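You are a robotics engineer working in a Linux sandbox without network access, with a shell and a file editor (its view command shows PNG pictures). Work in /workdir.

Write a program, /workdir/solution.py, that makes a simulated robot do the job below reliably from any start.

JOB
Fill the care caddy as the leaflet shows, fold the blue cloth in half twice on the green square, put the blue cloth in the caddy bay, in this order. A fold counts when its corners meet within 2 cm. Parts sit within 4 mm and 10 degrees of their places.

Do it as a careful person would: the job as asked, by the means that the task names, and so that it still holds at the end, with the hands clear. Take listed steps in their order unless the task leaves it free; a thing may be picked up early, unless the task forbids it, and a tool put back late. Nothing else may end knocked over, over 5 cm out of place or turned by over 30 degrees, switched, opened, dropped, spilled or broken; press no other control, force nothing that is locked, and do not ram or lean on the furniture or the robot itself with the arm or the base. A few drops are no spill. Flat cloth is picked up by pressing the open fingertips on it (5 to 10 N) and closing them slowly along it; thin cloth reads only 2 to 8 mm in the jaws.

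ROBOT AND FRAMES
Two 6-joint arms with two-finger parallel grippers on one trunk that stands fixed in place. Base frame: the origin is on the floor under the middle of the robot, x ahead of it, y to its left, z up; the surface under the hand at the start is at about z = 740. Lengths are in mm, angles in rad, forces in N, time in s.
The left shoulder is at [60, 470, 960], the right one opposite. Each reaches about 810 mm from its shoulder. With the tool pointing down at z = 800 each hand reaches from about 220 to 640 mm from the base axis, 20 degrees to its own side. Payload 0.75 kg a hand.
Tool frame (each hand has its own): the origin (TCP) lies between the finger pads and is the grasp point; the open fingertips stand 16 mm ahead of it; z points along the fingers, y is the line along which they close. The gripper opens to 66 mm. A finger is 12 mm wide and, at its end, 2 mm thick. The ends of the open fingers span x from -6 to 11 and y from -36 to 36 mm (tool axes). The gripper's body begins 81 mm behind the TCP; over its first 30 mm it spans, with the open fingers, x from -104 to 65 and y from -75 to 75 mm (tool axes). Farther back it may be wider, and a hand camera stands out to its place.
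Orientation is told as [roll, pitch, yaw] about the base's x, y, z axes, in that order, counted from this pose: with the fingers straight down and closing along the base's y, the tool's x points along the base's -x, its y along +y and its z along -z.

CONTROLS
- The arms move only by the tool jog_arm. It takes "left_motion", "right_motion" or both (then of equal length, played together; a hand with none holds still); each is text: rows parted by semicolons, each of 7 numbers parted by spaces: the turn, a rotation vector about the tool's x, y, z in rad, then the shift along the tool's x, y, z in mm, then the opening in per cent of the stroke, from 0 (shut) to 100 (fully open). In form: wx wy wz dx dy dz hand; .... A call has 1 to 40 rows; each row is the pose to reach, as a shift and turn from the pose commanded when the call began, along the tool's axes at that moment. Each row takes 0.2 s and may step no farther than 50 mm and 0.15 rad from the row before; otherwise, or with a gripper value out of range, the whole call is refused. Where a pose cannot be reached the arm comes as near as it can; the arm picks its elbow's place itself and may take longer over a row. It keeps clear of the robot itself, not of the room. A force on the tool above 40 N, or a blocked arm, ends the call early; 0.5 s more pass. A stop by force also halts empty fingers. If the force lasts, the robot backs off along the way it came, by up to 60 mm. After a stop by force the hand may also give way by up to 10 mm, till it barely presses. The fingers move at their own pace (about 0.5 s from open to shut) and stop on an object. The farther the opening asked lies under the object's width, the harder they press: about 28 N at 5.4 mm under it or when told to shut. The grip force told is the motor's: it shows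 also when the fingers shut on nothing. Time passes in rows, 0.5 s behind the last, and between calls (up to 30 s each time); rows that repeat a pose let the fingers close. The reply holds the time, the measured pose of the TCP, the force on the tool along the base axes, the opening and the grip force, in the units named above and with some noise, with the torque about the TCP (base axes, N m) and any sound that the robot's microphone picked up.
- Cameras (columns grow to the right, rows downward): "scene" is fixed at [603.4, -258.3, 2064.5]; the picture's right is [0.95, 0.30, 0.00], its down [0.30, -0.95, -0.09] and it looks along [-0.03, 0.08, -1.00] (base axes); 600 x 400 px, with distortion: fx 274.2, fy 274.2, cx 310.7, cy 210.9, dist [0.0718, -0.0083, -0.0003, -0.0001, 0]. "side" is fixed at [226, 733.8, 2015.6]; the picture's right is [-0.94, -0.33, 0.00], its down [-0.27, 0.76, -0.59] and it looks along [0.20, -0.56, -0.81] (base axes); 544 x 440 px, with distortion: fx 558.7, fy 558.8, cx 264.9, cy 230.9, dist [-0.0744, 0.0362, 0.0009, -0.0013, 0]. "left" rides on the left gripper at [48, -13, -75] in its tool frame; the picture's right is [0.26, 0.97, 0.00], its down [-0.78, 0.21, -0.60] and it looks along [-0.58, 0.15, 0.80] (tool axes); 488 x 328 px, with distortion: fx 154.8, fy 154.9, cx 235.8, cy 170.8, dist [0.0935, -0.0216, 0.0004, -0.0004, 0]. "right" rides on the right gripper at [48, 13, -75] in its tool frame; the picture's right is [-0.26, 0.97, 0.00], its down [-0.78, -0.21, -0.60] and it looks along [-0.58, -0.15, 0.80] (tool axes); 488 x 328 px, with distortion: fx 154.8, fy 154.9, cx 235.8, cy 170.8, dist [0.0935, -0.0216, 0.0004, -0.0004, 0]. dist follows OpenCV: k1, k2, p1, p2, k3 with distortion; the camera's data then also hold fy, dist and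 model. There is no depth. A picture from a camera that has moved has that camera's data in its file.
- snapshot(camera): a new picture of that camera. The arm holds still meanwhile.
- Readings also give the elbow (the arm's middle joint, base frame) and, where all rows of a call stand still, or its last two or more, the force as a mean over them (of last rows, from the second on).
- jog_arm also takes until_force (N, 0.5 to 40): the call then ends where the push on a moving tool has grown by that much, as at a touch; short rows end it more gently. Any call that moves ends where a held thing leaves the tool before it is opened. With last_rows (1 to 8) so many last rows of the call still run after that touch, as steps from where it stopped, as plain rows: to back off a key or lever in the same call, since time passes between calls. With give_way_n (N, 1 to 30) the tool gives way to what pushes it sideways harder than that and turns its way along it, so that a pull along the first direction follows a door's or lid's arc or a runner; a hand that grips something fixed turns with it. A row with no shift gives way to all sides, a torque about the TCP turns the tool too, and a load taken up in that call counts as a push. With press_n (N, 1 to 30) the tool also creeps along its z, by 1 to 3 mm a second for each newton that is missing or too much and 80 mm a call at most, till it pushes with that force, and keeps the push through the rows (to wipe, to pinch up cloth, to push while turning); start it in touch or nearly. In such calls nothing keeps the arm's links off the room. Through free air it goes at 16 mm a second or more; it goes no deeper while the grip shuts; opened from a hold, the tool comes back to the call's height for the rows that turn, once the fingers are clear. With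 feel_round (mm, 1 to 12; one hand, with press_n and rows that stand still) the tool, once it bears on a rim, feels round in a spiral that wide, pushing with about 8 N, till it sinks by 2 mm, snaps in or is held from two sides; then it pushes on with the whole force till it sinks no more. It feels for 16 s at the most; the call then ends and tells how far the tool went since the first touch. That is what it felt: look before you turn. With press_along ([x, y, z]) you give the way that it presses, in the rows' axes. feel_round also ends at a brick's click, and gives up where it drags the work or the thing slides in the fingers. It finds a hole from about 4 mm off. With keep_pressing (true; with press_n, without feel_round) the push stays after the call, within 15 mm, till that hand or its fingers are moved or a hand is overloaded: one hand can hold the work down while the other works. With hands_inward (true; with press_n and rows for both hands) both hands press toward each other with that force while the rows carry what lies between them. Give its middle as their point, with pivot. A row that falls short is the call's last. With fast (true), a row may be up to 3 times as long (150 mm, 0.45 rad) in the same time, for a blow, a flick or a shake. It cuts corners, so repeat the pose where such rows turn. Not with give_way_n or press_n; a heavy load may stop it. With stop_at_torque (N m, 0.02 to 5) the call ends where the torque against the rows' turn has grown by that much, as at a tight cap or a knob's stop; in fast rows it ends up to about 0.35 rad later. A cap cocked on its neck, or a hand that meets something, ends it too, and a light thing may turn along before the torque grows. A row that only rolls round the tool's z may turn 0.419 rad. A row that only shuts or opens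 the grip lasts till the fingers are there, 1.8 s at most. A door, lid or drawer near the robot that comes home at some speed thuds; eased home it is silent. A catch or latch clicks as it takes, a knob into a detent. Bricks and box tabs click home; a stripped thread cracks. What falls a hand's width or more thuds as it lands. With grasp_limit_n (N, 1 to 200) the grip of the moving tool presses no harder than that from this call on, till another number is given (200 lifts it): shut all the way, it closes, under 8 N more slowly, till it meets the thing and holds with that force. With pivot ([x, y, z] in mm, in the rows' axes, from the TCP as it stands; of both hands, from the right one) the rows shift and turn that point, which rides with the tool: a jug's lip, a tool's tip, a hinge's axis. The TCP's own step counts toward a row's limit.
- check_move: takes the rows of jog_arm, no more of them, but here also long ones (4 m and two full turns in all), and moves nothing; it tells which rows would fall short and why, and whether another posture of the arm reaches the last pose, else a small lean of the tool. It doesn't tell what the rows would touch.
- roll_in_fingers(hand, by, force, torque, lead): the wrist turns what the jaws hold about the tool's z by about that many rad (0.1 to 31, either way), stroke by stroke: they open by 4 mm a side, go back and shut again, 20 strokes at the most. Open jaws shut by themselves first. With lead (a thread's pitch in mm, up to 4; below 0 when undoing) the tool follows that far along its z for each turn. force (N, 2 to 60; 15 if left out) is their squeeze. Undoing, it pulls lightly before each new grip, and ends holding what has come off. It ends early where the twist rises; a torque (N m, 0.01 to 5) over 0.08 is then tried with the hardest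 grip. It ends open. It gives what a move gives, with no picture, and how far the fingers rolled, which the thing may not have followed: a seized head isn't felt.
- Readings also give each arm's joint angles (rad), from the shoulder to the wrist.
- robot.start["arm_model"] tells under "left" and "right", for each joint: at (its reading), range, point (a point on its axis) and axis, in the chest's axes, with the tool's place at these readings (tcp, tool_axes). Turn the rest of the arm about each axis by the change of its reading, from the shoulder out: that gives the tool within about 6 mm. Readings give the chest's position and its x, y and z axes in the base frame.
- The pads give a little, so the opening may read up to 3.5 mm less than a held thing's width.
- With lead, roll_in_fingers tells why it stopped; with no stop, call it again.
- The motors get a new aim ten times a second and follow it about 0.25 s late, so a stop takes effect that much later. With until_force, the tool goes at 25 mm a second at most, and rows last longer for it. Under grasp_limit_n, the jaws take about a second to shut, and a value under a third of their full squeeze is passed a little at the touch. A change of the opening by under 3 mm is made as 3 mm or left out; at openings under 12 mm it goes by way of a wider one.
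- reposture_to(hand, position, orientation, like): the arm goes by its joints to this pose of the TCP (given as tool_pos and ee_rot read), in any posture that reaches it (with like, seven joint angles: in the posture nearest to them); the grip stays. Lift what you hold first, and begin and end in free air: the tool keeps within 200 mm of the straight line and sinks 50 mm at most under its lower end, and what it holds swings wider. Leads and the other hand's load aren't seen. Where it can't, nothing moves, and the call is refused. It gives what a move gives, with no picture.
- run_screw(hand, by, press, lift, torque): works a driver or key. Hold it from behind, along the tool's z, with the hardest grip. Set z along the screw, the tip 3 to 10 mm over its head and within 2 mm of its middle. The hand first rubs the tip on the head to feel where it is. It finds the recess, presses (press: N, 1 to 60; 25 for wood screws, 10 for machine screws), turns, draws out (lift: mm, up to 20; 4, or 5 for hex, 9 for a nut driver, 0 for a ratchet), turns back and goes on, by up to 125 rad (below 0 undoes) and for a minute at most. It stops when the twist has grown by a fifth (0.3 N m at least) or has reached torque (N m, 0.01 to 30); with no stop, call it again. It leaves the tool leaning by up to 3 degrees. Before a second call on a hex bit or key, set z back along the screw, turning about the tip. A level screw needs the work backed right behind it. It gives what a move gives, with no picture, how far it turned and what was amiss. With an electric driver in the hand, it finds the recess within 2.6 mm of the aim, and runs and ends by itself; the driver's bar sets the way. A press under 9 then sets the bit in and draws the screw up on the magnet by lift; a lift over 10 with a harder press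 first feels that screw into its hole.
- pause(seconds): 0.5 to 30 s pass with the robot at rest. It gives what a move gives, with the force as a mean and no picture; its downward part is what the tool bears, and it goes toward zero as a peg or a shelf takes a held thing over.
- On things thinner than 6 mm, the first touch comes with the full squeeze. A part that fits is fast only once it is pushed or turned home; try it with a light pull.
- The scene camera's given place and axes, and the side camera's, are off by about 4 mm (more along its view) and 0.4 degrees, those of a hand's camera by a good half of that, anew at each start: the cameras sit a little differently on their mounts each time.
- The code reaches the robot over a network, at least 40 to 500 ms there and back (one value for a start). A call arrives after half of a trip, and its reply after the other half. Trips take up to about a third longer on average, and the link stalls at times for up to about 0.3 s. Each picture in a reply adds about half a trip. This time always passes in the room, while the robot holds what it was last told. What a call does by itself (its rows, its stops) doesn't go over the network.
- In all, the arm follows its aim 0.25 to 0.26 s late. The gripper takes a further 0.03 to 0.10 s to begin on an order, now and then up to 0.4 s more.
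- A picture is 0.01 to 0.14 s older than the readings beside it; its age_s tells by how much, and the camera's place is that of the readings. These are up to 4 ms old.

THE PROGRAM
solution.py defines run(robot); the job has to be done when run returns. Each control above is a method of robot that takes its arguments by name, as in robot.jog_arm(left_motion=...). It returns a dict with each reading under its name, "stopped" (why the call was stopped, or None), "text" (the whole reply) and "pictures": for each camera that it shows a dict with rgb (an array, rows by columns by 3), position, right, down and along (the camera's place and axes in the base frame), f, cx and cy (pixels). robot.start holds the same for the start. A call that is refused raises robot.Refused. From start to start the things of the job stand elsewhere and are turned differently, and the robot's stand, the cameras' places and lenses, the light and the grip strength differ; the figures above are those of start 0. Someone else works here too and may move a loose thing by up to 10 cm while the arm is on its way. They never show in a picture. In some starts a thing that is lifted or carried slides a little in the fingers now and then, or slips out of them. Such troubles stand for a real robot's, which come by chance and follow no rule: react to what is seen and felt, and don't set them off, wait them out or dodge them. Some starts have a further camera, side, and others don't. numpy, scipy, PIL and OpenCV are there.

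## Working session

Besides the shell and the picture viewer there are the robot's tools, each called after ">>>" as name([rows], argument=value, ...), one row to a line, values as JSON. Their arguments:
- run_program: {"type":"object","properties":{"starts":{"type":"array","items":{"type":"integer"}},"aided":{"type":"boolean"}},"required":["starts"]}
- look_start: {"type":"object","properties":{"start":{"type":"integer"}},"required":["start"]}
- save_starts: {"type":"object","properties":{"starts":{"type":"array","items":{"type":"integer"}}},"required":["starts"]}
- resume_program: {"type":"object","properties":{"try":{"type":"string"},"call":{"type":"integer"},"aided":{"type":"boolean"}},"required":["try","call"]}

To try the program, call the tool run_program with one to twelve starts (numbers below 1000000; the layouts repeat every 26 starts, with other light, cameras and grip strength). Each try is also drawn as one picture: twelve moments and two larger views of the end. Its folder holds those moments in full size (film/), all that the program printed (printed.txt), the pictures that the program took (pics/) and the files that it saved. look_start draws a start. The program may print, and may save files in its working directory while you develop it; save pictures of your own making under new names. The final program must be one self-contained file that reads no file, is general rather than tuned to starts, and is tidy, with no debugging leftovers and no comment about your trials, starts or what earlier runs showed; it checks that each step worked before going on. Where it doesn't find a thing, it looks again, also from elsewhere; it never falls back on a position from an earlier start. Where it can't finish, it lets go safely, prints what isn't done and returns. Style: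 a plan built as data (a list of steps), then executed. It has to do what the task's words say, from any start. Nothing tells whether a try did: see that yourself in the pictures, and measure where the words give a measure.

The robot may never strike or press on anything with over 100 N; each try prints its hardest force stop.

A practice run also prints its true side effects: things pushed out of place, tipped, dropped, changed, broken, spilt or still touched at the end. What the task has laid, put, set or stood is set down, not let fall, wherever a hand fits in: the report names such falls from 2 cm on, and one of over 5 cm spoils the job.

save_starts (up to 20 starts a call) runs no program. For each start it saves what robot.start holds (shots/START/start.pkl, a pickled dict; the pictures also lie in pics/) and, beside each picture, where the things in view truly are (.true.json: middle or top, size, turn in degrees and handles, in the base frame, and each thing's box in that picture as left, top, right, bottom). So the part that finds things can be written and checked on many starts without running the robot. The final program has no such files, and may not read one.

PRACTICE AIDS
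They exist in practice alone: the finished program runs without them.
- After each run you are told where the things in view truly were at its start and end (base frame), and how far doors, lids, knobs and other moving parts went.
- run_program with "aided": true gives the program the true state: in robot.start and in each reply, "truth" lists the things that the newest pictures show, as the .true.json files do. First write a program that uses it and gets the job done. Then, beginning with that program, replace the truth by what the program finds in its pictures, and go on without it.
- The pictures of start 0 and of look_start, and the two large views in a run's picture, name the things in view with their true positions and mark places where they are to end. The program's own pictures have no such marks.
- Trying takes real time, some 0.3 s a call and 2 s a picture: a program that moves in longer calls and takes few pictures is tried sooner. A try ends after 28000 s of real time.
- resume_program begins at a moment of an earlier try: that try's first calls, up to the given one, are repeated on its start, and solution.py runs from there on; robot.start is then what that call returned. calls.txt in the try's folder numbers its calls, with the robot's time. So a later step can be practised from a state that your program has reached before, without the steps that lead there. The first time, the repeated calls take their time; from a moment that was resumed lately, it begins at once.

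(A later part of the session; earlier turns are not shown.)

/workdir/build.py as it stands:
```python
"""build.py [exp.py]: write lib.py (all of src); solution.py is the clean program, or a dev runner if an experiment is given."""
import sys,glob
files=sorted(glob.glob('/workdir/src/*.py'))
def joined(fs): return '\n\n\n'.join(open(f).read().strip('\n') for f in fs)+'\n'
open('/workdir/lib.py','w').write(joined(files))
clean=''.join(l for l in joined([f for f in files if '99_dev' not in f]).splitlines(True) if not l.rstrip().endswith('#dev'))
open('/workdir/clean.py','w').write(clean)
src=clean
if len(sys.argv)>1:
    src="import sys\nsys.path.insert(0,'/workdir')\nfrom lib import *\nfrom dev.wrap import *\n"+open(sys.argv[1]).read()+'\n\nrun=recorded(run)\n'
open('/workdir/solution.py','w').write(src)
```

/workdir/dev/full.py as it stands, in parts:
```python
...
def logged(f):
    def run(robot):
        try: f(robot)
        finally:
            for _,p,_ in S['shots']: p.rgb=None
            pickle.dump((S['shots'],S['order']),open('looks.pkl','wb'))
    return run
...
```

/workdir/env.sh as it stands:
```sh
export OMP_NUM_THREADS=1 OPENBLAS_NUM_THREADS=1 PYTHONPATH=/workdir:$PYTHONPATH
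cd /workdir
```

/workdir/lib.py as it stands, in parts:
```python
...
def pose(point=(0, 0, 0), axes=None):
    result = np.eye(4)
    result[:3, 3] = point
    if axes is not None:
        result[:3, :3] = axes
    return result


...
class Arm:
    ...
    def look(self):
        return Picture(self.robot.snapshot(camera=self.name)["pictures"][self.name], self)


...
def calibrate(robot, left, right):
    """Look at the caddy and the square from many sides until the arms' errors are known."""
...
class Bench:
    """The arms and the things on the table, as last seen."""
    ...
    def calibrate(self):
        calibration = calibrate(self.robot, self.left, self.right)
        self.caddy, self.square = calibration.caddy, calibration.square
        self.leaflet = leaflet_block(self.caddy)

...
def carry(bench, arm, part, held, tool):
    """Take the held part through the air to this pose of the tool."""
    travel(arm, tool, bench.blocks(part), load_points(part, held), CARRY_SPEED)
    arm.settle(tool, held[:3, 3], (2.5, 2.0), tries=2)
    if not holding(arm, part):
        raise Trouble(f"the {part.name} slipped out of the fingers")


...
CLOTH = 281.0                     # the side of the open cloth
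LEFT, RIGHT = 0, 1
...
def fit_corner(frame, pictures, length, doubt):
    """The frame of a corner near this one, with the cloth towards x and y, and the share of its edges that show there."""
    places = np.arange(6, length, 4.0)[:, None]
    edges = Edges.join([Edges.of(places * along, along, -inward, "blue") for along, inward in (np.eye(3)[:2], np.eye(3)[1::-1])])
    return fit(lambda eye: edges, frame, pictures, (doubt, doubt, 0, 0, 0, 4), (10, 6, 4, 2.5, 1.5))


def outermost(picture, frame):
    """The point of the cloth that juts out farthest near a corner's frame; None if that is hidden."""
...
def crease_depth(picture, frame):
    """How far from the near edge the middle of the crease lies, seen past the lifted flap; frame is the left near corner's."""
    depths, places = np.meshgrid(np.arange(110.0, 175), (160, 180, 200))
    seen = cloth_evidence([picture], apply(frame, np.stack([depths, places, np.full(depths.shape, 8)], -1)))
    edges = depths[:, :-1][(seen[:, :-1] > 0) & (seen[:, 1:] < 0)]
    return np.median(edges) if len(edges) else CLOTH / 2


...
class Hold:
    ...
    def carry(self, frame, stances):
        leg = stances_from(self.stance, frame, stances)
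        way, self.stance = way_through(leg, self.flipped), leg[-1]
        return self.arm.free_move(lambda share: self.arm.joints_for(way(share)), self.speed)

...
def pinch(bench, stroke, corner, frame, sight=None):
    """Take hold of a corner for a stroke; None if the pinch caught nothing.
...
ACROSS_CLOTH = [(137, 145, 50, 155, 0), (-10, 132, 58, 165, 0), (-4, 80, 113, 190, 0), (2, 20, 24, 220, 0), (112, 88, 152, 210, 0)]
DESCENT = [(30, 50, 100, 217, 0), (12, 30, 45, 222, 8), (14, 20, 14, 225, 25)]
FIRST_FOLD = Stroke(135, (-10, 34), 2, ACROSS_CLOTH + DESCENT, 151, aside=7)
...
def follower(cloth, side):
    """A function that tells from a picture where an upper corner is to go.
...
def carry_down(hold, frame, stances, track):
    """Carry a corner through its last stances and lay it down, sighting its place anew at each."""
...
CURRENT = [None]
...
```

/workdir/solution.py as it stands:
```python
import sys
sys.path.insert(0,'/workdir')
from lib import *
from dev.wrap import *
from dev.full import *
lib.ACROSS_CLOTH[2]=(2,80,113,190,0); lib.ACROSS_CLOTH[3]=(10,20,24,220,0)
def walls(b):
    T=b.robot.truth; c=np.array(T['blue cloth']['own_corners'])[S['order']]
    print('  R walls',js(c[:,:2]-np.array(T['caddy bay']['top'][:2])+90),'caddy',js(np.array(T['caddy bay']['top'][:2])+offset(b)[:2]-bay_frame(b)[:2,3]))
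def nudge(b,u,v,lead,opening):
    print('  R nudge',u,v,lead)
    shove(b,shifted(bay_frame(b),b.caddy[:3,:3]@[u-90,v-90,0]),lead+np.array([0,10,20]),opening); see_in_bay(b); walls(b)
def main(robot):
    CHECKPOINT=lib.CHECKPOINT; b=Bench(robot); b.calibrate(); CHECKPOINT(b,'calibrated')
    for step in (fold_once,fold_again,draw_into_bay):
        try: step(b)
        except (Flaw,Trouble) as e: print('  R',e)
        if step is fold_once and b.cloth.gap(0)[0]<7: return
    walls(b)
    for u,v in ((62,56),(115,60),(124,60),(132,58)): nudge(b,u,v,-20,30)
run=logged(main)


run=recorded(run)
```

```bash
cd /workdir && . ./env.sh && python build.py && for n in 122 123 124 125 126 127 129 131 132; do echo "== $n"; for d in runs/${n}_*; do f=$d/full.txt; [ -f $f ] || continue; s=${d##*start}; echo "$s L$((s%26)) $(grep -o 'R depth [0-9]*' $f | tr '\n' ' ') $(grep -o 'strip true A [^ ]* B [^ ]*' $f | head -1) $(grep -o 'stack spread [0-9]*' $f | tr '\n' ' ')"; done; done; cat dev/full.py | head -80
```

```text
== 122
1253 L5  strip true A [15,7] B [14,-4] stack spread 16 
1255 L7  strip true A [13,16] B [13,12] stack spread 33 
1256 L8  strip true A [17,19] B [13,15] stack spread 254 
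1272 L24  strip true A [22,1] B [9,5] stack spread 202 
1279 L5  strip true A [6,15] B [10,-8] stack spread 18 
1281 L7  strip true A [13,6] B [11,-3] stack spread 13 
1282 L8  strip true A [21,4] B [12,3] stack spread 201 
1298 L24  strip true A [14,3] B [9,-2] stack spread 11 
1305 L5  strip true A [35,12] B [15,26] stack spread 29 
1307 L7  strip true A [7,9] B [2,-3] stack spread 19 
1308 L8  strip true A [1,8] B [-2,-1] stack spread 12 
1324 L24  strip true A [-13,28] B [-1,1] stack spread 23 
== 123
1272 L24   stack spread 20 
== 124
1282 L8   stack spread 18 
== 125
1326 L0 R depth 129  strip true A [-5,11] B [-2,-9] stack spread 20 stack spread 24 stack spread 19 stack spread 22 
1327 L1 R depth 142  strip true A [-5,7] B [-1,-4] stack spread 11 stack spread 9 stack spread 13 
1328 L2 R depth 132  strip true A [-5,7] B [-9,-16] stack spread 20 stack spread 22 stack spread 22 
1329 L3 R depth 145  strip true A [12,0] B [7,2] stack spread 18 stack spread 18 
1331 L5 R depth 149  strip true A [21,1] B [10,3] stack spread 14 stack spread 20 stack spread 21 
1332 L6 R depth 132  strip true A [-6,7] B [-12,-5] stack spread 17 stack spread 16 
1334 L8 R depth 141  strip true A [3,11] B [3,-1] stack spread 10 stack spread 18 stack spread 20 
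1335 L9 R depth 130  strip true A [0,6] B [-9,-4] stack spread 15 stack spread 29 stack spread 18 
1338 L12 R depth 134  strip true A [5,11] B [-1,-9] stack spread 11 stack spread 16 
1340 L14 R depth 148  strip true A [19,4] B [13,1] stack spread 16 stack spread 14 stack spread 18 
1344 L18 R depth 131  strip true A [23,5] B [-3,1] stack spread 7 stack spread 11 stack spread 10 
1345 L19 R depth 134  strip true A [24,10] B [1,-2] stack spread 9 stack spread 9 
== 126
1357 L5  strip true A [-28,51] B [-6,71] stack spread 137 
1359 L7  strip true A [-2,14] B [17,-12] stack spread 53 
1360 L8  strip true A [17,5] B [11,-1] stack spread 15 
1376 L24  strip true A [2,11] B [6,-1] stack spread 10 
1383 L5  strip true A [-27,42] B [-4,34] stack spread 33 
1385 L7  strip true A [-1,10] B [4,-4] stack spread 14 
1386 L8  strip true A [4,13] B [-9,51] stack spread 52 
1402 L24  strip true A [1,5] B [0,-3] stack spread 22 
1409 L5  strip true A [6,20] B [-4,38] stack spread 42 
1411 L7  strip true A [-20,36] B [2,37] stack spread 39 
1412 L8  strip true A [20,5] B [15,-1] stack spread 17 
1428 L24  strip true A [18,1] B [4,2] stack spread 18 
== 127
1435 L5  strip true A [17,1] B [8,1] stack spread 15 
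1437 L7  strip true A [17,11] B [0,-3] stack spread 21 
1447 L17   
1454 L24  strip true A [18,6] B [-2,5] stack spread 13 
1461 L5  strip true A [20,8] B [0,-2] stack spread 11 
1463 L7  strip true A [47,2] B [-23,25] stack spread 53 
1473 L17   
1480 L24  strip true A [2,8] B [2,1] stack spread 8 
1487 L5  strip true A [19,-1] B [4,5] stack spread 12 
1489 L7  strip true A [23,3] B [10,4] stack spread 18 
1499 L17   
1506 L24  strip true A [17,0] B [-10,3] stack spread 15 
== 129
1513 L5 R depth 132  strip true A [-7,9] B [-9,-7] stack spread 27 stack spread 24 stack spread 21 stack spread 21 stack spread 18 stack spread 16 stack spread 11 
1515 L7 R depth 132  strip true A [2,8] B [-4,-6] stack spread 11 stack spread 12 stack spread 14 stack spread 14 stack spread 12 stack spread 10 stack spread 6 
1516 L8 R depth 145  strip true A [20,9] B [19,-1] stack spread 23 stack spread 30 stack spread 29 stack spread 27 stack spread 27 stack spread 24 stack spread 18 stack spread 20 
1532 L24 R depth 131  strip true A [23,2] B [-13,6] stack spread 15 stack spread 37 stack spread 34 stack spread 34 stack spread 34 stack spread 30 stack spread 25 stack spread 26 
1539 L5 R depth 132  strip true A [-2,7] B [-1,-7] stack spread 13 stack spread 17 stack spread 14 stack spread 14 stack spread 13 stack spread 12 stack spread 8 
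1541 L7 R depth 131  strip true A [-12,11] B [-9,-9] stack spread 14 stack spread 21 stack spread 20 stack spread 20 stack spread 18 stack spread 18 stack spread 19 stack spread 17 stack spread 12 
1542 L8 R depth 140  strip true A [4,12] B [2,-4] stack spread 21 stack spread 21 stack spread 18 stack spread 18 stack spread 14 stack spread 15 stack spread 14 
1558 L24 R depth 143  strip true A [14,-1] B [0,4] stack spread 15 stack spread 22 stack spread 23 stack spread 23 stack spread 23 stack spread 19 stack spread 15 
1565 L5 R depth 143  strip true A [10,6] B [9,-4] stack spread 13 stack spread 16 stack spread 20 stack spread 20 stack spread 20 stack spread 21 stack spread 23 
1567 L7 R depth 149  strip true A [20,7] B [19,-5] stack spread 19 stack spread 23 stack spread 24 stack spread 24 stack spread 25 stack spread 23 stack spread 23 
== 131
1612 L0 R depth 134  strip true A [-49,49] B [-8,-31] stack spread 297 stack spread 297 stack spread 314 stack spread 312 stack spread 306 stack spread 312 stack spread 315 stack spread 317 stack spread 301 stack spread 295 stack spread 288 
1614 L2 R depth 144  strip true A [-4,17] B [16,-13] stack spread 32 stack spread 22 stack spread 22 stack spread 17 stack spread 15 stack spread 16 stack spread 18 
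1617 L5 R depth 150  strip true A [21,5] B [13,2] stack spread 15 stack spread 19 stack spread 20 stack spread 23 stack spread 23 stack spread 25 stack spread 25 
1619 L7 R depth 149  strip true A [19,3] B [8,6] stack spread 18 stack spread 22 stack spread 23 stack spread 24 stack spread 27 stack spread 30 stack spread 31 
1620 L8 R depth 142  strip true A [3,9] B [5,-4] stack spread 8 stack spread 10 stack spread 15 stack spread 16 stack spread 19 stack spread 18 stack spread 16 
1638 L0 R depth 141  strip true A [11,10] B [8,-2] stack spread 75 stack spread 38 stack spread 34 stack spread 33 stack spread 30 stack spread 31 stack spread 35 
1640 L2 R depth 146  strip true A [-1,14] B [21,-14] stack spread 23 stack spread 24 stack spread 25 stack spread 24 stack spread 24 stack spread 25 stack spread 24 
1643 L5 R depth 132  strip true A [-15,15] B [-6,-8] stack spread 28 stack spread 28 stack spread 30 stack spread 35 stack spread 33 stack spread 25 stack spread 29 stack spread 24 
1645 L7 R depth 136  strip true A [3,7] B [0,-3] stack spread 9 stack spread 8 stack spread 7 stack spread 8 stack spread 4 stack spread 12 stack spread 17 
1646 L8 R depth 149  strip true A [3,15] B [22,-13] stack spread 36 stack spread 38 stack spread 40 stack spread 38 stack spread 36 stack spread 32 stack spread 29 stack spread 31 
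2031 L3   
== 132
1669 L5 R depth 149  strip true A [18,4] B [13,-3] stack spread 16 stack spread 16 stack spread 18 stack spread 17 stack spread 25 stack spread 24 stack spread 27 
1671 L7 R depth 144  strip true A [8,6] B [8,-5] 
1672 L8 R depth 146  strip true A [6,12] B [15,-8] 
1688 L24 R depth 152  strip true A [11,13] B [24,-10] stack spread 27 stack spread 27 stack spread 27 stack spread 24 stack spread 24 stack spread 29 stack spread 31 
1695 L5 R depth 147  strip true A [6,11] B [14,-8] 
1697 L7 R depth 135  strip true A [16,6] B [-1,-1] stack spread 12 stack spread 9 stack spread 10 stack spread 11 stack spread 12 stack spread 15 stack spread 16 
1698 L8 R depth 134  strip true A [9,12] B [0,-9] 
1714 L24 R depth 140  strip true A [2,7] B [-2,0] 
1721 L5 R depth 132  strip true A [22,5] B [-11,1] stack spread 16 stack spread 22 stack spread 27 stack spread 28 stack spread 27 stack spread 20 stack spread 21 stack spread 18 
1723 L7 R depth 132  strip true A [25,8] B [-1,3] stack spread 19 stack spread 14 stack spread 14 stack spread 13 stack spread 11 stack spread 11 stack spread 8 
1724 L8 R depth 146  strip true A [11,7] B [10,-3] stack spread 14 stack spread 24 stack spread 25 stack spread 20 stack spread 28 stack spread 27 stack spread 25 
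1740 L24 R depth 134  strip true A [-3,8] B [-1,-7] 
"""Hooks that log the finished program's estimates against the truth (aided runs only)."""
from dev.view import *
import lib,pickle,os,glob
from dev.fold import enh,ri
from dev.filllib import errors,final,NAMES
lib.DEBUG=lambda *a:None
S=dict(order=None,shots=[])
def offset(b): return (b.square[:3,3]-b.robot.truth['green square']['top'])*[1,1,0]
def corners(b): return np.array(b.robot.truth['blue cloth']['own_corners'])+offset(b)
def true_cloth(b):
    c=corners(b)[S['order']]; return Cloth(c[:2].copy(),c[2:].copy())
def js(a): return str(ri(a)).replace(' ','')
def note(b,tag,*more):
    if 'blue cloth' not in b.robot.truth: return
    c=corners(b); k=b.cloth; t=b.robot.truth['blue cloth']
    if tag.startswith('open'):
        S['order']=[int(np.argmin(np.linalg.norm(c-q,axis=1))) for q in np.vstack([k.lower,k.upper])]
        print('  R',tag,'err',js((np.vstack([k.lower,k.upper])-c[S['order']])[:,:2]),'top',t['top_z']-TABLE)
    elif tag=='strip':
        T=true_cloth(b); print('  R strip true A',js(T.gap(0)),'B',js(T.gap(1)),'seen',js(k.gap(0)),js(k.gap(1)),'err',js((np.vstack([k.upper,k.lower])-np.vstack([T.upper,T.lower]))[:,:2]),'DC %.0f top %.0f'%(norm(T.lower[0]-T.lower[1]),t['top_z']-TABLE),js(more[0]),'yaw %.0f'%bearing(T.frame(1)[:3,0]))
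    elif tag.startswith('track'):
        T=true_cloth(b); print('  r',tag,'prior',js((more[1][:3,3]-T.lower[more[0]])[:2]),'err',js((k.lower-T.lower)[:,:2]),'gap',js(T.gap(more[0])),'top %.0f'%(t['top_z']-TABLE))
    elif tag.startswith('place'):
        T=true_cloth(b); print('  r',tag,'err',js(apply(inverse(more[0]),(T.lower[1]+T.upper[1])/2)[:2]*-1),'in hand AD',js(([T.upper[0],T.lower[0]]-apply(b.right.tool,TIP))@more[0][:3,:3]))
    elif tag=='stack':
        d=c[:,None]-c[None]; o=c[S['order']]; bay=lib.bay_frame(b)[:3,3]
        print('  R stack spread %.0f/%.0f'%(np.linalg.norm(d[...,:2],axis=2).max(),np.linalg.norm(d,axis=2).max()),'DCAB',js(o-on_table(o[[1,3]].mean(0))),'top %.0f open %s'%(t['top_z']-TABLE,t['lies_open']),'from bay',js((np.mean(t['corners'],0)+offset(b)-bay)[:2]))
lib.NOTE=note
def checkpoint(b,name):
    pickle.dump(S['order'],open('order.pkl','wb')); b.robot.checkpoint((b,S['order']),name)
lib.CHECKPOINT=checkpoint
lib.REPORT=lambda b: b.robot.truth and print('  survey',errors(b))
_look=Arm.look
def look(arm):
    p=_look(arm); t=arm.robot.truth.get('blue cloth'); S['shots'].append((len(arm.robot.log)+arm.robot.base,p,t)); return p
Arm.look=look
def start_number(): return int(os.getcwd().split('start')[-1])
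def restore(robot,run,name,which=-1):
    import re
    d=f'/workdir/runs/{run:03d}_start{start_number()}'; n=[int(m) for m in re.findall(rf'== checkpoint (\d+) .*{name}',open(d+'/full.txt').read())][which]
    b,S['order']=robot.restore(f'{d}/ck_{n:04d}.pkl'); b.robot=b.left.robot=b.right.robot=robot; return b
def logged(f):
    def run(robot):
        try: f(robot)
        finally:
            for _,p,_ in S['shots']: p.rgb=None
            pickle.dump((S['shots'],S['order']),open('looks.pkl','wb'))
    return run
def looks(run):
    shots,order=pickle.load(open(f'/workdir/runs/{run}/looks.pkl','rb'))
    for _,p,_ in shots: p.update()
    return shots,order
def results(pattern,also=()):
    for l in sorted(glob.glob('/workdir/runs/'+pattern),key=lambda r:int(r.split('_start')[1])):
        print('==',l.split('_start')[1]); print('\n'.join(t.strip()[2*t.startswith('  R'):] for t in open(l+'/full.txt') if t.startswith(('  R',*also)) or 'Error' in t or 'Refused' in t or 'Trouble' in t or t.startswith(('Stopped','looking','the '))))
```

```bash
cd /workdir && . ./env.sh && cat > exp/q4.py <<'EOF'
from dev.full import *
AGAIN=[(-12,80,113,190,0),(-6,20,24,220,0),(112,88,152,210,0)]
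def lay_flap(bench):
    def far_corner(picture):
        guess = pose(cloth.upper[LEFT], frame[:3, :3] * [-1, 1, 1])
        seen, share = fit_corner(guess, [picture], 70, 4)
        return seen[:3, 3] if share > 0.4 else outermost(picture, guess)
    cloth, frame = bench.cloth, bench.cloth.frame(LEFT)
    CURRENT[0] = bench
    hold = pinch(bench, FIRST_FOLD, cloth.upper[LEFT], frame, far_corner)
    if not hold:
        return False
    track = follower(cloth, LEFT)
    for stances in (ACROSS_CLOTH, AGAIN, AGAIN):
        hold.carry(frame, stances)
        picture = hold.arm.look()
        frame = track(picture)
        depth = crease_depth(picture, cloth.frame(LEFT))
        print("  R depth %.0f" % depth)
        if depth < 144.5: break
    surplus = np.clip(CLOTH / 2 - depth, 0, 10)
    carry_down(hold, frame, np.array(DESCENT) + [surplus, 0, 0, 0, 0], track)
    return True
lib.lay_flap=lay_flap
def main(robot):
    CHECKPOINT=lib.CHECKPOINT; b=Bench(robot); b.calibrate(); CHECKPOINT(b,'calibrated')
    for step in (fold_once,fold_again):
        try: step(b)
        except (Flaw,Trouble) as e: print('  R',e)
run=logged(main)
EOF
python build.py exp/q4.py && python -c "import solution"
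```

```text
(no output)
```

>>> run_program(starts=[1331,1516,1567,1617,1619,1646,1669,1688,1724,1695,1672,1565], aided=true)

```text
start 1331: the program ran to its end; ended at 245 s after 101 calls; force stops 0; side effects: none; picture: runs/133_start1331/film.png
truly, at the start (base frame, mm): grease tub middle [310.0, 216.0, 764.0], turned 100.0 degrees; oil bottle middle [394.0, -87.0, 785.0], turned 147.0 degrees; red nozzle brush middle [308.0, -87.0, 793.0], turned -75.0 degrees; yellow nozzle brush middle [391.0, -194.0, 793.0], turned -64.0 degrees; purple nozzle brush middle [361.0, 33.0, 793.0], turned -57.0 degrees; grease tub lid middle [294.0, 75.0, 746.0], turned 90.0 degrees; oil bottle cap middle [338.0, -228.0, 749.0], turned 133.0 degrees; blue cloth middle [576.0, -182.0, 741.0], its own corners [[425.0, -46.0, 751.0], [438.0, -324.0, 741.0], [720.0, -314.0, 741.0], [704.0, -33.0, 743.0]], 100% lying open; green square top [577.0, -565.0, 740.0], turned 90.0 degrees; caddy bay top [512.0, 50.0, 744.0], turned 90.0 degrees; care caddy middle [512.0, 105.0, 750.0], turned -90.0 degrees
truly, at the end (base frame, mm): grease tub middle [310.0, 216.0, 764.0], turned 100.0 degrees; oil bottle middle [394.0, -87.0, 785.0], turned 147.0 degrees; red nozzle brush middle [308.0, -87.0, 793.0], turned -75.0 degrees; yellow nozzle brush middle [391.0, -194.0, 793.0], turned -64.0 degrees; purple nozzle brush middle [361.0, 33.0, 793.0], turned -57.0 degrees; grease tub lid middle [294.0, 75.0, 746.0], turned 90.0 degrees; oil bottle cap middle [338.0, -228.0, 749.0], turned 133.0 degrees; blue cloth middle [399.0, -544.0, 746.0], its own corners [[348.0, -608.0, 745.0], [338.0, -596.0, 741.0], [330.0, -613.0, 741.0], [323.0, -599.0, 755.0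]], 31% lying open; green square top [577.0, -565.0, 740.0], turned 90.0 degrees; caddy bay top [512.0, 50.0, 744.0], turned 90.0 degrees; seal tin middle [472.0, 667.0, 750.0], turned -78.0 degrees; fuse carton middle [562.0, 663.0, 750.0], turned -96.0 degrees; white spares box right front ear middle [480.0, 770.0, 741.0], turned to -0.0 degrees (shut 90.0, open 0.0); filter cartridge middle [652.0, 668.0, 750.0], turned -90.0 degrees; care caddy middle [512.0, 105.0, 750.0], turned -90.0 degrees
truly, parts that move: white spares box right front ear turns from 90 (shut) to 0 (open) degrees: -0 at the start, -0 to -0 on the way, -0 at the end

start 1516: the program ran to its end; ended at 392 s after 171 calls; force stops 0; side effects: none; picture: runs/133_start1516/film.png
truly, at the start (base frame, mm): grease tub middle [379.0, 282.0, 764.0], turned 115.0 degrees; oil bottle middle [372.0, -158.0, 785.0], turned 141.0 degrees; red nozzle brush middle [346.0, 0.0, 793.0], turned -84.0 degrees; yellow nozzle brush middle [412.0, -78.0, 793.0], turned -108.0 degrees; purple nozzle brush middle [459.0, -55.0, 793.0], turned -61.0 degrees; grease tub lid middle [375.0, 120.0, 746.0], turned 73.0 degrees; oil bottle cap middle [383.0, 200.0, 749.0], turned 123.0 degrees; blue cloth middle [621.0, -150.0, 741.0], its own corners [[481.0, 1.0, 741.0], [470.0, -280.0, 741.0], [753.0, -296.0, 741.0], [764.0, -15.0, 743.0]], 100% lying open; green square top [627.0, -515.0, 740.0], turned 90.0 degrees; caddy bay top [562.0, 100.0, 744.0], turned 90.0 degrees; care caddy middle [562.0, 155.0, 750.0], turned -90.0 degrees
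truly, at the end (base frame, mm): grease tub middle [379.0, 282.0, 764.0], turned 115.0 degrees; oil bottle middle [372.0, -158.0, 785.0], turned 141.0 degrees; red nozzle brush middle [346.0, 0.0, 793.0], turned -84.0 degrees; yellow nozzle brush middle [412.0, -78.0, 793.0], turned -108.0 degrees; purple nozzle brush middle [459.0, -55.0, 793.0], turned -61.0 degrees; grease tub lid middle [375.0, 120.0, 746.0], turned 73.0 degrees; oil bottle cap middle [383.0, 200.0, 749.0], turned 123.0 degrees; blue cloth middle [432.0, -490.0, 752.0], its own corners [[342.0, -376.0, 741.0], [374.0, -596.0, 741.0], [386.0, -556.0, 754.0], [407.0, -545.0, 759.0]], 35% lying open; green square top [627.0, -515.0, 740.0], turned 90.0 degrees; caddy bay top [562.0, 100.0, 744.0], turned 90.0 degrees; seal tin middle [522.0, 717.0, 750.0], turned -78.0 degrees; care caddy middle [562.0, 155.0, 750.0], turned -90.0 degrees; fuse carton middle [612.0, 713.0, 750.0], turned -96.0 degrees

start 1567: the program ran to its end; ended at 250 s after 109 calls; force stops 0; side effects: none; picture: runs/133_start1567/film.png
truly, at the start (base frame, mm): grease tub middle [356.0, 228.0, 764.0], turned 39.0 degrees; oil bottle middle [407.0, 61.0, 785.0], turned 23.0 degrees; red nozzle brush middle [393.0, -102.0, 793.0], turned -92.0 degrees; yellow nozzle brush middle [428.0, -225.0, 793.0], turned -94.0 degrees; purple nozzle brush middle [388.0, -36.0, 793.0], turned -79.0 degrees; grease tub lid middle [385.0, 130.0, 746.0], turned -162.0 degrees; oil bottle cap middle [409.0, -152.0, 749.0], turned 113.0 degrees; blue cloth middle [618.0, -195.0, 741.0], its own corners [[468.0, -53.0, 741.0], [476.0, -334.0, 741.0], [759.0, -331.0, 741.0], [752.0, -50.0, 743.0]], 100%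 lying open; green square top [627.0, -565.0, 740.0], turned 90.0 degrees; caddy bay top [562.0, 50.0, 744.0], turned 90.0 degrees; care caddy middle [562.0, 105.0, 750.0], turned -90.0 degrees
truly, at the end (base frame, mm): grease tub middle [356.0, 228.0, 764.0], turned 39.0 degrees; oil bottle middle [407.0, 61.0, 785.0], turned 23.0 degrees; red nozzle brush middle [393.0, -102.0, 793.0], turned -92.0 degrees; yellow nozzle brush middle [428.0, -225.0, 793.0], turned -94.0 degrees; purple nozzle brush middle [388.0, -36.0, 793.0], turned -79.0 degrees; grease tub lid middle [385.0, 130.0, 746.0], turned -162.0 degrees; oil bottle cap middle [409.0, -152.0, 749.0], turned 113.0 degrees; blue cloth middle [411.0, -560.0, 746.0], its own corners [[349.0, -621.0, 750.0], [348.0, -621.0, 741.0], [350.0, -625.0, 742.0], [345.0, -615.0, 753.0]], 28% lying open; green square top [627.0, -565.0, 740.0], turned 90.0 degrees; caddy bay top [562.0, 50.0, 744.0], turned 90.0 degrees; seal tin middle [522.0, 668.0, 750.0], turned -78.0 degrees; white spares box right front ear middle [529.0, 771.0, 741.0], turned to -0.0 degrees (shut 90.0, open 0.0)
truly, parts that move: white spares box right front ear turns from 90 (shut) to 0 (open) degrees: -0 at the start, -0 to -0 on the way, -0 at the end

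start 1617: the program ran to its end; ended at 250 s after 116 calls; force stops 0; side effects: none; picture: runs/133_start1617/film.png
truly, at the start (base frame, mm): grease tub middle [309.0, 216.0, 764.0], turned 100.0 degrees; oil bottle middle [394.0, -87.0, 785.0], turned 147.0 degrees; red nozzle brush middle [308.0, -86.0, 793.0], turned -75.0 degrees; yellow nozzle brush middle [391.0, -194.0, 793.0], turned -64.0 degrees; purple nozzle brush middle [361.0, 33.0, 793.0], turned -57.0 degrees; grease tub lid middle [294.0, 75.0, 746.0], turned 90.0 degrees; oil bottle cap middle [338.0, -228.0, 749.0], turned 133.0 degrees; blue cloth middle [576.0, -181.0, 741.0], its own corners [[425.0, -46.0, 751.0], [438.0, -324.0, 741.0], [721.0, -313.0, 741.0], [704.0, -33.0, 743.0]], 100% lying open; green square top [577.0, -565.0, 740.0], turned 90.0 degrees; caddy bay top [512.0, 50.0, 744.0], turned 90.0 degrees; care caddy middle [512.0, 105.0, 750.0], turned -90.0 degrees
truly, at the end (base frame, mm): grease tub middle [309.0, 216.0, 764.0], turned 100.0 degrees; oil bottle middle [394.0, -87.0, 785.0], turned 147.0 degrees; red nozzle brush middle [308.0, -86.0, 793.0], turned -75.0 degrees; yellow nozzle brush middle [391.0, -194.0, 793.0], turned -64.0 degrees; purple nozzle brush middle [361.0, 33.0, 793.0], turned -57.0 degrees; grease tub lid middle [294.0, 75.0, 746.0], turned 90.0 degrees; oil bottle cap middle [338.0, -228.0, 749.0], turned 133.0 degrees; blue cloth middle [403.0, -547.0, 745.0], its own corners [[343.0, -609.0, 746.0], [338.0, -596.0, 741.0], [334.0, -607.0, 743.0], [334.0, -602.0, 757.0]], 29% lying open; green square top [577.0, -565.0, 740.0], turned 90.0 degrees; caddy bay top [512.0, 50.0, 744.0], turned 90.0 degrees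; seal tin middle [472.0, 668.0, 750.0], turned -78.0 degrees; fuse carton middle [562.0, 663.0, 750.0], turned -96.0 degrees; white spares box right front ear middle [479.0, 771.0, 741.0], turned to -0.0 degrees (shut 90.0, open 0.0); filter cartridge middle [652.0, 668.0, 750.0], turned -90.0 degrees; care caddy middle [512.0, 105.0, 750.0], turned -90.0 degrees
truly, parts that move: white spares box right front ear turns from 90 (shut) to 0 (open) degrees: -0 at the start, -0 to -0 on the way, -0 at the end

start 1619: the program ran to its end; ended at 254 s after 111 calls; force stops 0; side effects: none; picture: runs/133_start1619/film.png
truly, at the start (base frame, mm): grease tub middle [356.0, 228.0, 764.0], turned 39.0 degrees; oil bottle middle [407.0, 60.0, 785.0], turned 23.0 degrees; red nozzle brush middle [392.0, -102.0, 793.0], turned -92.0 degrees; yellow nozzle brush middle [427.0, -226.0, 793.0], turned -94.0 degrees; purple nozzle brush middle [388.0, -36.0, 793.0], turned -79.0 degrees; grease tub lid middle [385.0, 130.0, 746.0], turned -162.0 degrees; oil bottle cap middle [409.0, -152.0, 749.0], turned 113.0 degrees; blue cloth middle [618.0, -195.0, 741.0], its own corners [[468.0, -53.0, 741.0], [476.0, -334.0, 741.0], [759.0, -332.0, 741.0], [752.0, -51.0, 743.0]], 100% lying open; green square top [627.0, -565.0, 740.0], turned 90.0 degrees; caddy bay top [562.0, 50.0, 744.0], turned 90.0 degrees; care caddy middle [562.0, 105.0, 750.0], turned -90.0 degrees
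truly, at the end (base frame, mm): grease tub middle [356.0, 228.0, 764.0], turned 39.0 degrees; oil bottle middle [407.0, 60.0, 785.0], turned 23.0 degrees; red nozzle brush middle [392.0, -102.0, 793.0], turned -92.0 degrees; yellow nozzle brush middle [427.0, -226.0, 793.0], turned -94.0 degrees; purple nozzle brush middle [388.0, -36.0, 793.0], turned -79.0 degrees; grease tub lid middle [385.0, 130.0, 746.0], turned -162.0 degrees; oil bottle cap middle [409.0, -152.0, 749.0], turned 113.0 degrees; blue cloth middle [405.0, -563.0, 749.0], its own corners [[342.0, -607.0, 754.0], [341.0, -621.0, 741.0], [321.0, -618.0, 741.0], [338.0, -610.0, 759.0]], 29% lying open; green square top [627.0, -565.0, 740.0], turned 90.0 degrees; caddy bay top [562.0, 50.0, 744.0], turned 90.0 degrees; seal tin middle [522.0, 667.0, 750.0], turned -78.0 degrees; fuse carton middle [612.0, 663.0, 750.0], turned -96.0 degrees; white spares box right front ear middle [530.0, 770.0, 741.0], turned to -0.0 degrees (shut 90.0, open 0.0)
truly, parts that move: white spares box right front ear turns from 90 (shut) to 0 (open) degrees: -0 at the start, -0 to -0 on the way, -0 at the end

start 1646: the program ran to its end; ended at 233 s after 98 calls; force stops 0; side effects: none; picture: runs/133_start1646/film.png
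truly, at the start (base frame, mm): grease tub middle [379.0, 282.0, 764.0], turned 115.0 degrees; oil bottle middle [372.0, -158.0, 785.0], turned 141.0 degrees; red nozzle brush middle [346.0, 0.0, 793.0], turned -84.0 degrees; yellow nozzle brush middle [412.0, -78.0, 793.0], turned -108.0 degrees; purple nozzle brush middle [459.0, -55.0, 793.0], turned -61.0 degrees; grease tub lid middle [375.0, 120.0, 746.0], turned 73.0 degrees; oil bottle cap middle [383.0, 200.0, 749.0], turned 123.0 degrees; blue cloth middle [621.0, -150.0, 741.0], its own corners [[481.0, 1.0, 741.0], [470.0, -280.0, 741.0], [753.0, -296.0, 741.0], [764.0, -15.0, 743.0]], 100% lying open; green square top [627.0, -515.0, 740.0], turned 90.0 degrees; caddy bay top [562.0, 100.0, 744.0], turned 90.0 degrees; care caddy middle [562.0, 155.0, 750.0], turned -90.0 degrees
truly, at the end (base frame, mm): grease tub middle [379.0, 282.0, 764.0], turned 115.0 degrees; oil bottle middle [372.0, -158.0, 785.0], turned 141.0 degrees; red nozzle brush middle [346.0, 0.0, 793.0], turned -84.0 degrees; yellow nozzle brush middle [412.0, -78.0, 793.0], turned -108.0 degrees; purple nozzle brush middle [459.0, -55.0, 793.0], turned -61.0 degrees; grease tub lid middle [375.0, 120.0, 746.0], turned 73.0 degrees; oil bottle cap middle [383.0, 200.0, 749.0], turned 123.0 degrees; blue cloth middle [409.0, -563.0, 746.0], its own corners [[346.0, -623.0, 746.0], [347.0, -612.0, 741.0], [335.0, -620.0, 742.0], [333.0, -614.0, 754.0]], 29% lying open; green square top [627.0, -515.0, 740.0], turned 90.0 degrees; caddy bay top [562.0, 100.0, 744.0], turned 90.0 degrees; seal tin middle [522.0, 717.0, 750.0], turned -78.0 degrees; care caddy middle [562.0, 155.0, 750.0], turned -90.0 degrees; fuse carton middle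 [612.0, 713.0, 750.0], turned -96.0 degrees

start 1669: the program ran to its end; ended at 231 s after 103 calls; force stops 0; side effects: none; picture: runs/133_start1669/film.png
truly, at the start (base frame, mm): grease tub middle [309.0, 216.0, 764.0], turned 100.0 degrees; oil bottle middle [394.0, -87.0, 785.0], turned 147.0 degrees; red nozzle brush middle [308.0, -86.0, 793.0], turned -75.0 degrees; yellow nozzle brush middle [391.0, -194.0, 793.0], turned -64.0 degrees; purple nozzle brush middle [361.0, 33.0, 793.0], turned -57.0 degrees; grease tub lid middle [294.0, 75.0, 746.0], turned 90.0 degrees; oil bottle cap middle [338.0, -228.0, 749.0], turned 133.0 degrees; blue cloth middle [576.0, -181.0, 741.0], its own corners [[425.0, -46.0, 751.0], [438.0, -324.0, 741.0], [721.0, -313.0, 741.0], [704.0, -33.0, 743.0]], 100% lying open; green square top [577.0, -565.0, 740.0], turned 90.0 degrees; caddy bay top [512.0, 50.0, 744.0], turned 90.0 degrees; care caddy middle [512.0, 105.0, 750.0], turned -90.0 degrees
truly, at the end (base frame, mm): grease tub middle [309.0, 216.0, 764.0], turned 100.0 degrees; oil bottle middle [394.0, -87.0, 785.0], turned 147.0 degrees; red nozzle brush middle [308.0, -86.0, 793.0], turned -75.0 degrees; yellow nozzle brush middle [391.0, -194.0, 793.0], turned -64.0 degrees; purple nozzle brush middle [361.0, 33.0, 793.0], turned -57.0 degrees; grease tub lid middle [294.0, 75.0, 746.0], turned 90.0 degrees; oil bottle cap middle [338.0, -228.0, 749.0], turned 133.0 degrees; blue cloth middle [417.0, -521.0, 748.0], its own corners [[339.0, -574.0, 743.0], [336.0, -577.0, 741.0], [343.0, -557.0, 743.0], [351.0, -576.0, 743.0]], 27% lying open; green square top [577.0, -565.0, 740.0], turned 90.0 degrees; caddy bay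 top [512.0, 50.0, 744.0], turned 90.0 degrees; seal tin middle [472.0, 668.0, 750.0], turned -78.0 degrees; fuse carton middle [562.0, 663.0, 750.0], turned -96.0 degrees; white spares box right front ear middle [479.0, 771.0, 741.0], turned to -0.0 degrees (shut 90.0, open 0.0); filter cartridge middle [652.0, 668.0, 750.0], turned -90.0 degrees; care caddy middle [512.0, 105.0, 750.0], turned -90.0 degrees
truly, parts that move: white spares box right front ear turns from 90 (shut) to 0 (open) degrees: -0 at the start, -0 to -0 on the way, -0 at the end

start 1688: the program ran to its end; ended at 242 s after 99 calls; force stops 0; side effects: none; picture: runs/133_start1688/film.png
truly, at the start (base frame, mm): grease tub middle [373.0, 199.0, 764.0], turned 75.0 degrees; oil bottle middle [365.0, 24.0, 785.0], turned -178.0 degrees; red nozzle brush middle [331.0, -69.0, 793.0], turned -57.0 degrees; yellow nozzle brush middle [345.0, -159.0, 793.0], turned -97.0 degrees; purple nozzle brush middle [284.0, -88.0, 793.0], turned -58.0 degrees; grease tub lid middle [318.0, 100.0, 746.0], turned 104.0 degrees; oil bottle cap middle [329.0, -208.0, 749.0], turned 140.0 degrees; blue cloth middle [506.0, -219.0, 741.0], its own corners [[357.0, -76.0, 741.0], [363.0, -357.0, 741.0], [646.0, -356.0, 741.0], [641.0, -76.0, 743.0]], 100% lying open; green square top [577.0, -565.0, 740.0], turned 90.0 degrees; caddy bay top [512.0, 50.0, 744.0], turned 90.0 degrees; care caddy middle [512.0, 105.0, 750.0], turned -90.0 degrees; caddy leaflet middle [747.0, 32.0, 873.0], turned -91.0 degrees
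truly, at the end (base frame, mm): grease tub middle [373.0, 199.0, 764.0], turned 75.0 degrees; oil bottle middle [365.0, 24.0, 785.0], turned -178.0 degrees; red nozzle brush middle [331.0, -69.0, 793.0], turned -57.0 degrees; yellow nozzle brush middle [345.0, -159.0, 793.0], turned -97.0 degrees; purple nozzle brush middle [284.0, -88.0, 793.0], turned -58.0 degrees; grease tub lid middle [318.0, 100.0, 746.0], turned 104.0 degrees; oil bottle cap middle [329.0, -208.0, 749.0], turned 140.0 degrees; blue cloth middle [400.0, -529.0, 749.0], its own corners [[338.0, -584.0, 748.0], [333.0, -585.0, 741.0], [331.0, -590.0, 742.0], [334.0, -583.0, 756.0]], 29% lying open; green square top [577.0, -565.0, 740.0], turned 90.0 degrees; caddy bay top [512.0, 50.0, 744.0], turned 90.0 degrees; seal tin middle [472.0, 668.0, 750.0], turned -78.0 degrees; fuse carton middle [562.0, 663.0, 750.0], turned -96.0 degrees; white spares box right front ear middle [479.0, 771.0, 741.0], turned to -0.0 degrees (shut 90.0, open 0.0); care caddy middle [512.0, 105.0, 750.0], turned -90.0 degrees
truly, parts that move: white spares box right front ear turns from 90 (shut) to 0 (open) degrees: -0 at the start, -0 to -0 on the way, -0 at the end

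start 1724: the program ran to its end; ended at 243 s after 103 calls; force stops 0; side effects: none; picture: runs/133_start1724/film.png
truly, at the start (base frame, mm): grease tub middle [379.0, 282.0, 764.0], turned 115.0 degrees; oil bottle middle [372.0, -158.0, 785.0], turned 141.0 degrees; red nozzle brush middle [346.0, 0.0, 793.0], turned -84.0 degrees; yellow nozzle brush middle [412.0, -78.0, 793.0], turned -108.0 degrees; purple nozzle brush middle [459.0, -55.0, 793.0], turned -61.0 degrees; grease tub lid middle [375.0, 120.0, 746.0], turned 73.0 degrees; oil bottle cap middle [383.0, 200.0, 749.0], turned 123.0 degrees; blue cloth middle [621.0, -150.0, 741.0], its own corners [[481.0, 1.0, 741.0], [470.0, -280.0, 741.0], [753.0, -296.0, 741.0], [764.0, -15.0, 743.0]], 100% lying open; green square top [627.0, -515.0, 740.0], turned 90.0 degrees; caddy bay top [562.0, 100.0, 744.0], turned 90.0 degrees; care caddy middle [562.0, 155.0, 750.0], turned -90.0 degrees
truly, at the end (base frame, mm): grease tub middle [379.0, 282.0, 764.0], turned 115.0 degrees; oil bottle middle [372.0, -158.0, 785.0], turned 141.0 degrees; red nozzle brush middle [346.0, 0.0, 793.0], turned -84.0 degrees; yellow nozzle brush middle [412.0, -78.0, 793.0], turned -108.0 degrees; purple nozzle brush middle [459.0, -55.0, 793.0], turned -61.0 degrees; grease tub lid middle [375.0, 120.0, 746.0], turned 73.0 degrees; oil bottle cap middle [383.0, 200.0, 749.0], turned 123.0 degrees; blue cloth middle [424.0, -565.0, 746.0], its own corners [[353.0, -624.0, 746.0], [350.0, -616.0, 741.0], [369.0, -623.0, 742.0], [350.0, -627.0, 741.0]], 28% lying open; green square top [627.0, -515.0, 740.0], turned 90.0 degrees; caddy bay top [562.0, 100.0, 744.0], turned 90.0 degrees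; seal tin middle [522.0, 717.0, 750.0], turned -78.0 degrees; care caddy middle [562.0, 155.0, 750.0], turned -90.0 degrees; fuse carton middle [612.0, 713.0, 750.0], turned -96.0 degrees
truly, parts that move: white spares box right front ear turns from 90 (shut) to 0 (open) degrees: -0 at the start, -0 to -0 on the way, -0 at the end

start 1695: the program ran to its end; ended at 255 s after 100 calls; force stops 0; side effects: none; picture: runs/133_start1695/film.png
truly, at the start (base frame, mm): grease tub middle [310.0, 216.0, 764.0], turned 100.0 degrees; oil bottle middle [394.0, -87.0, 785.0], turned 147.0 degrees; red nozzle brush middle [308.0, -87.0, 793.0], turned -75.0 degrees; yellow nozzle brush middle [391.0, -194.0, 793.0], turned -64.0 degrees; purple nozzle brush middle [361.0, 33.0, 793.0], turned -57.0 degrees; grease tub lid middle [294.0, 75.0, 746.0], turned 90.0 degrees; oil bottle cap middle [338.0, -228.0, 749.0], turned 133.0 degrees; blue cloth middle [576.0, -182.0, 741.0], its own corners [[425.0, -46.0, 751.0], [438.0, -324.0, 741.0], [720.0, -314.0, 741.0], [704.0, -33.0, 743.0]], 100% lying open; green square top [577.0, -565.0, 740.0], turned 90.0 degrees; caddy bay top [512.0, 50.0, 744.0], turned 90.0 degrees; care caddy middle [512.0, 105.0, 750.0], turned -90.0 degrees
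truly, at the end (base frame, mm): grease tub middle [310.0, 216.0, 764.0], turned 100.0 degrees; oil bottle middle [394.0, -87.0, 785.0], turned 147.0 degrees; red nozzle brush middle [308.0, -87.0, 793.0], turned -75.0 degrees; yellow nozzle brush middle [391.0, -194.0, 793.0], turned -64.0 degrees; purple nozzle brush middle [361.0, 33.0, 793.0], turned -57.0 degrees; grease tub lid middle [294.0, 75.0, 746.0], turned 90.0 degrees; oil bottle cap middle [338.0, -228.0, 749.0], turned 133.0 degrees; blue cloth middle [407.0, -540.0, 749.0], its own corners [[328.0, -588.0, 754.0], [337.0, -593.0, 741.0], [337.0, -595.0, 742.0], [332.0, -596.0, 746.0]], 28% lying open; green square top [577.0, -565.0, 740.0], turned 90.0 degrees; caddy bay top [512.0, 50.0, 744.0], turned 90.0 degrees; seal tin middle [472.0, 667.0, 750.0], turned -78.0 degrees; fuse carton middle [562.0, 663.0, 750.0], turned -96.0 degrees; filter cartridge middle [652.0, 668.0, 750.0], turned -90.0 degrees; care caddy middle [512.0, 105.0, 750.0], turned -90.0 degrees
truly, parts that move: white spares box right front ear turns from 90 (shut) to 0 (open) degrees: -0 at the start, -0 to -0 on the way, -0 at the end

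start 1672: the program ran to its end; ended at 472 s after 243 calls; force stops 0; side effects: none; picture: runs/133_start1672/film.png
truly, at the start (base frame, mm): grease tub middle [379.0, 282.0, 764.0], turned 115.0 degrees; oil bottle middle [372.0, -158.0, 785.0], turned 141.0 degrees; red nozzle brush middle [346.0, 0.0, 793.0], turned -84.0 degrees; yellow nozzle brush middle [412.0, -78.0, 793.0], turned -108.0 degrees; purple nozzle brush middle [459.0, -55.0, 793.0], turned -61.0 degrees; grease tub lid middle [375.0, 120.0, 746.0], turned 73.0 degrees; oil bottle cap middle [383.0, 200.0, 749.0], turned 123.0 degrees; blue cloth middle [621.0, -150.0, 741.0], its own corners [[481.0, 1.0, 741.0], [470.0, -280.0, 741.0], [753.0, -296.0, 741.0], [764.0, -15.0, 743.0]], 100% lying open; green square top [627.0, -515.0, 740.0], turned 90.0 degrees; caddy bay top [562.0, 100.0, 744.0], turned 90.0 degrees; care caddy middle [562.0, 155.0, 750.0], turned -90.0 degrees
truly, at the end (base frame, mm): grease tub middle [379.0, 282.0, 764.0], turned 115.0 degrees; oil bottle middle [372.0, -158.0, 785.0], turned 141.0 degrees; red nozzle brush middle [346.0, 0.0, 793.0], turned -84.0 degrees; yellow nozzle brush middle [412.0, -78.0, 793.0], turned -108.0 degrees; purple nozzle brush middle [459.0, -55.0, 793.0], turned -61.0 degrees; grease tub lid middle [375.0, 120.0, 746.0], turned 73.0 degrees; oil bottle cap middle [383.0, 200.0, 749.0], turned 123.0 degrees; blue cloth middle [418.0, -596.0, 750.0], its own corners [[377.0, -645.0, 766.0], [351.0, -649.0, 741.0], [368.0, -627.0, 743.0], [370.0, -626.0, 771.0]], 28% lying open; green square top [627.0, -515.0, 740.0], turned 90.0 degrees; caddy bay top [562.0, 100.0, 744.0], turned 90.0 degrees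; seal tin middle [522.0, 717.0, 750.0], turned -78.0 degrees; care caddy middle [562.0, 155.0, 750.0], turned -90.0 degrees; fuse carton middle [612.0, 713.0, 750.0], turned -96.0 degrees

start 1565: the program ran to its end; ended at 242 s after 103 calls; force stops 0; side effects: none; picture: runs/133_start1565/film.png
truly, at the start (base frame, mm): grease tub middle [310.0, 216.0, 764.0], turned 100.0 degrees; oil bottle middle [394.0, -87.0, 785.0], turned 147.0 degrees; red nozzle brush middle [308.0, -87.0, 793.0], turned -75.0 degrees; yellow nozzle brush middle [391.0, -194.0, 793.0], turned -64.0 degrees; purple nozzle brush middle [361.0, 33.0, 793.0], turned -57.0 degrees; grease tub lid middle [294.0, 75.0, 746.0], turned 90.0 degrees; oil bottle cap middle [338.0, -228.0, 749.0], turned 133.0 degrees; blue cloth middle [576.0, -182.0, 741.0], its own corners [[425.0, -46.0, 751.0], [438.0, -324.0, 741.0], [720.0, -314.0, 741.0], [704.0, -33.0, 743.0]], 100% lying open; green square top [577.0, -565.0, 740.0], turned 90.0 degrees; caddy bay top [512.0, 50.0, 744.0], turned 90.0 degrees; care caddy middle [512.0, 105.0, 750.0], turned -90.0 degrees
truly, at the end (base frame, mm): grease tub middle [310.0, 216.0, 764.0], turned 100.0 degrees; oil bottle middle [394.0, -87.0, 785.0], turned 147.0 degrees; red nozzle brush middle [308.0, -87.0, 793.0], turned -75.0 degrees; yellow nozzle brush middle [391.0, -194.0, 793.0], turned -64.0 degrees; purple nozzle brush middle [361.0, 33.0, 793.0], turned -57.0 degrees; grease tub lid middle [294.0, 75.0, 746.0], turned 90.0 degrees; oil bottle cap middle [338.0, -228.0, 749.0], turned 133.0 degrees; blue cloth middle [401.0, -547.0, 746.0], its own corners [[340.0, -608.0, 748.0], [343.0, -592.0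, 741.0], [330.0, -599.0, 741.0], [320.0, -604.0, 756.0]], 31% lying open; green square top [577.0, -565.0, 740.0], turned 90.0 degrees; caddy bay top [512.0, 50.0, 744.0], turned 90.0 degrees; care caddy middle [512.0, 105.0, 750.0], turned -90.0 degrees
truly, parts that move: white spares box right front ear turns from 90 (shut) to 0 (open) degrees: -0 at the start, -0 to -0 on the way, -0 at the end
```

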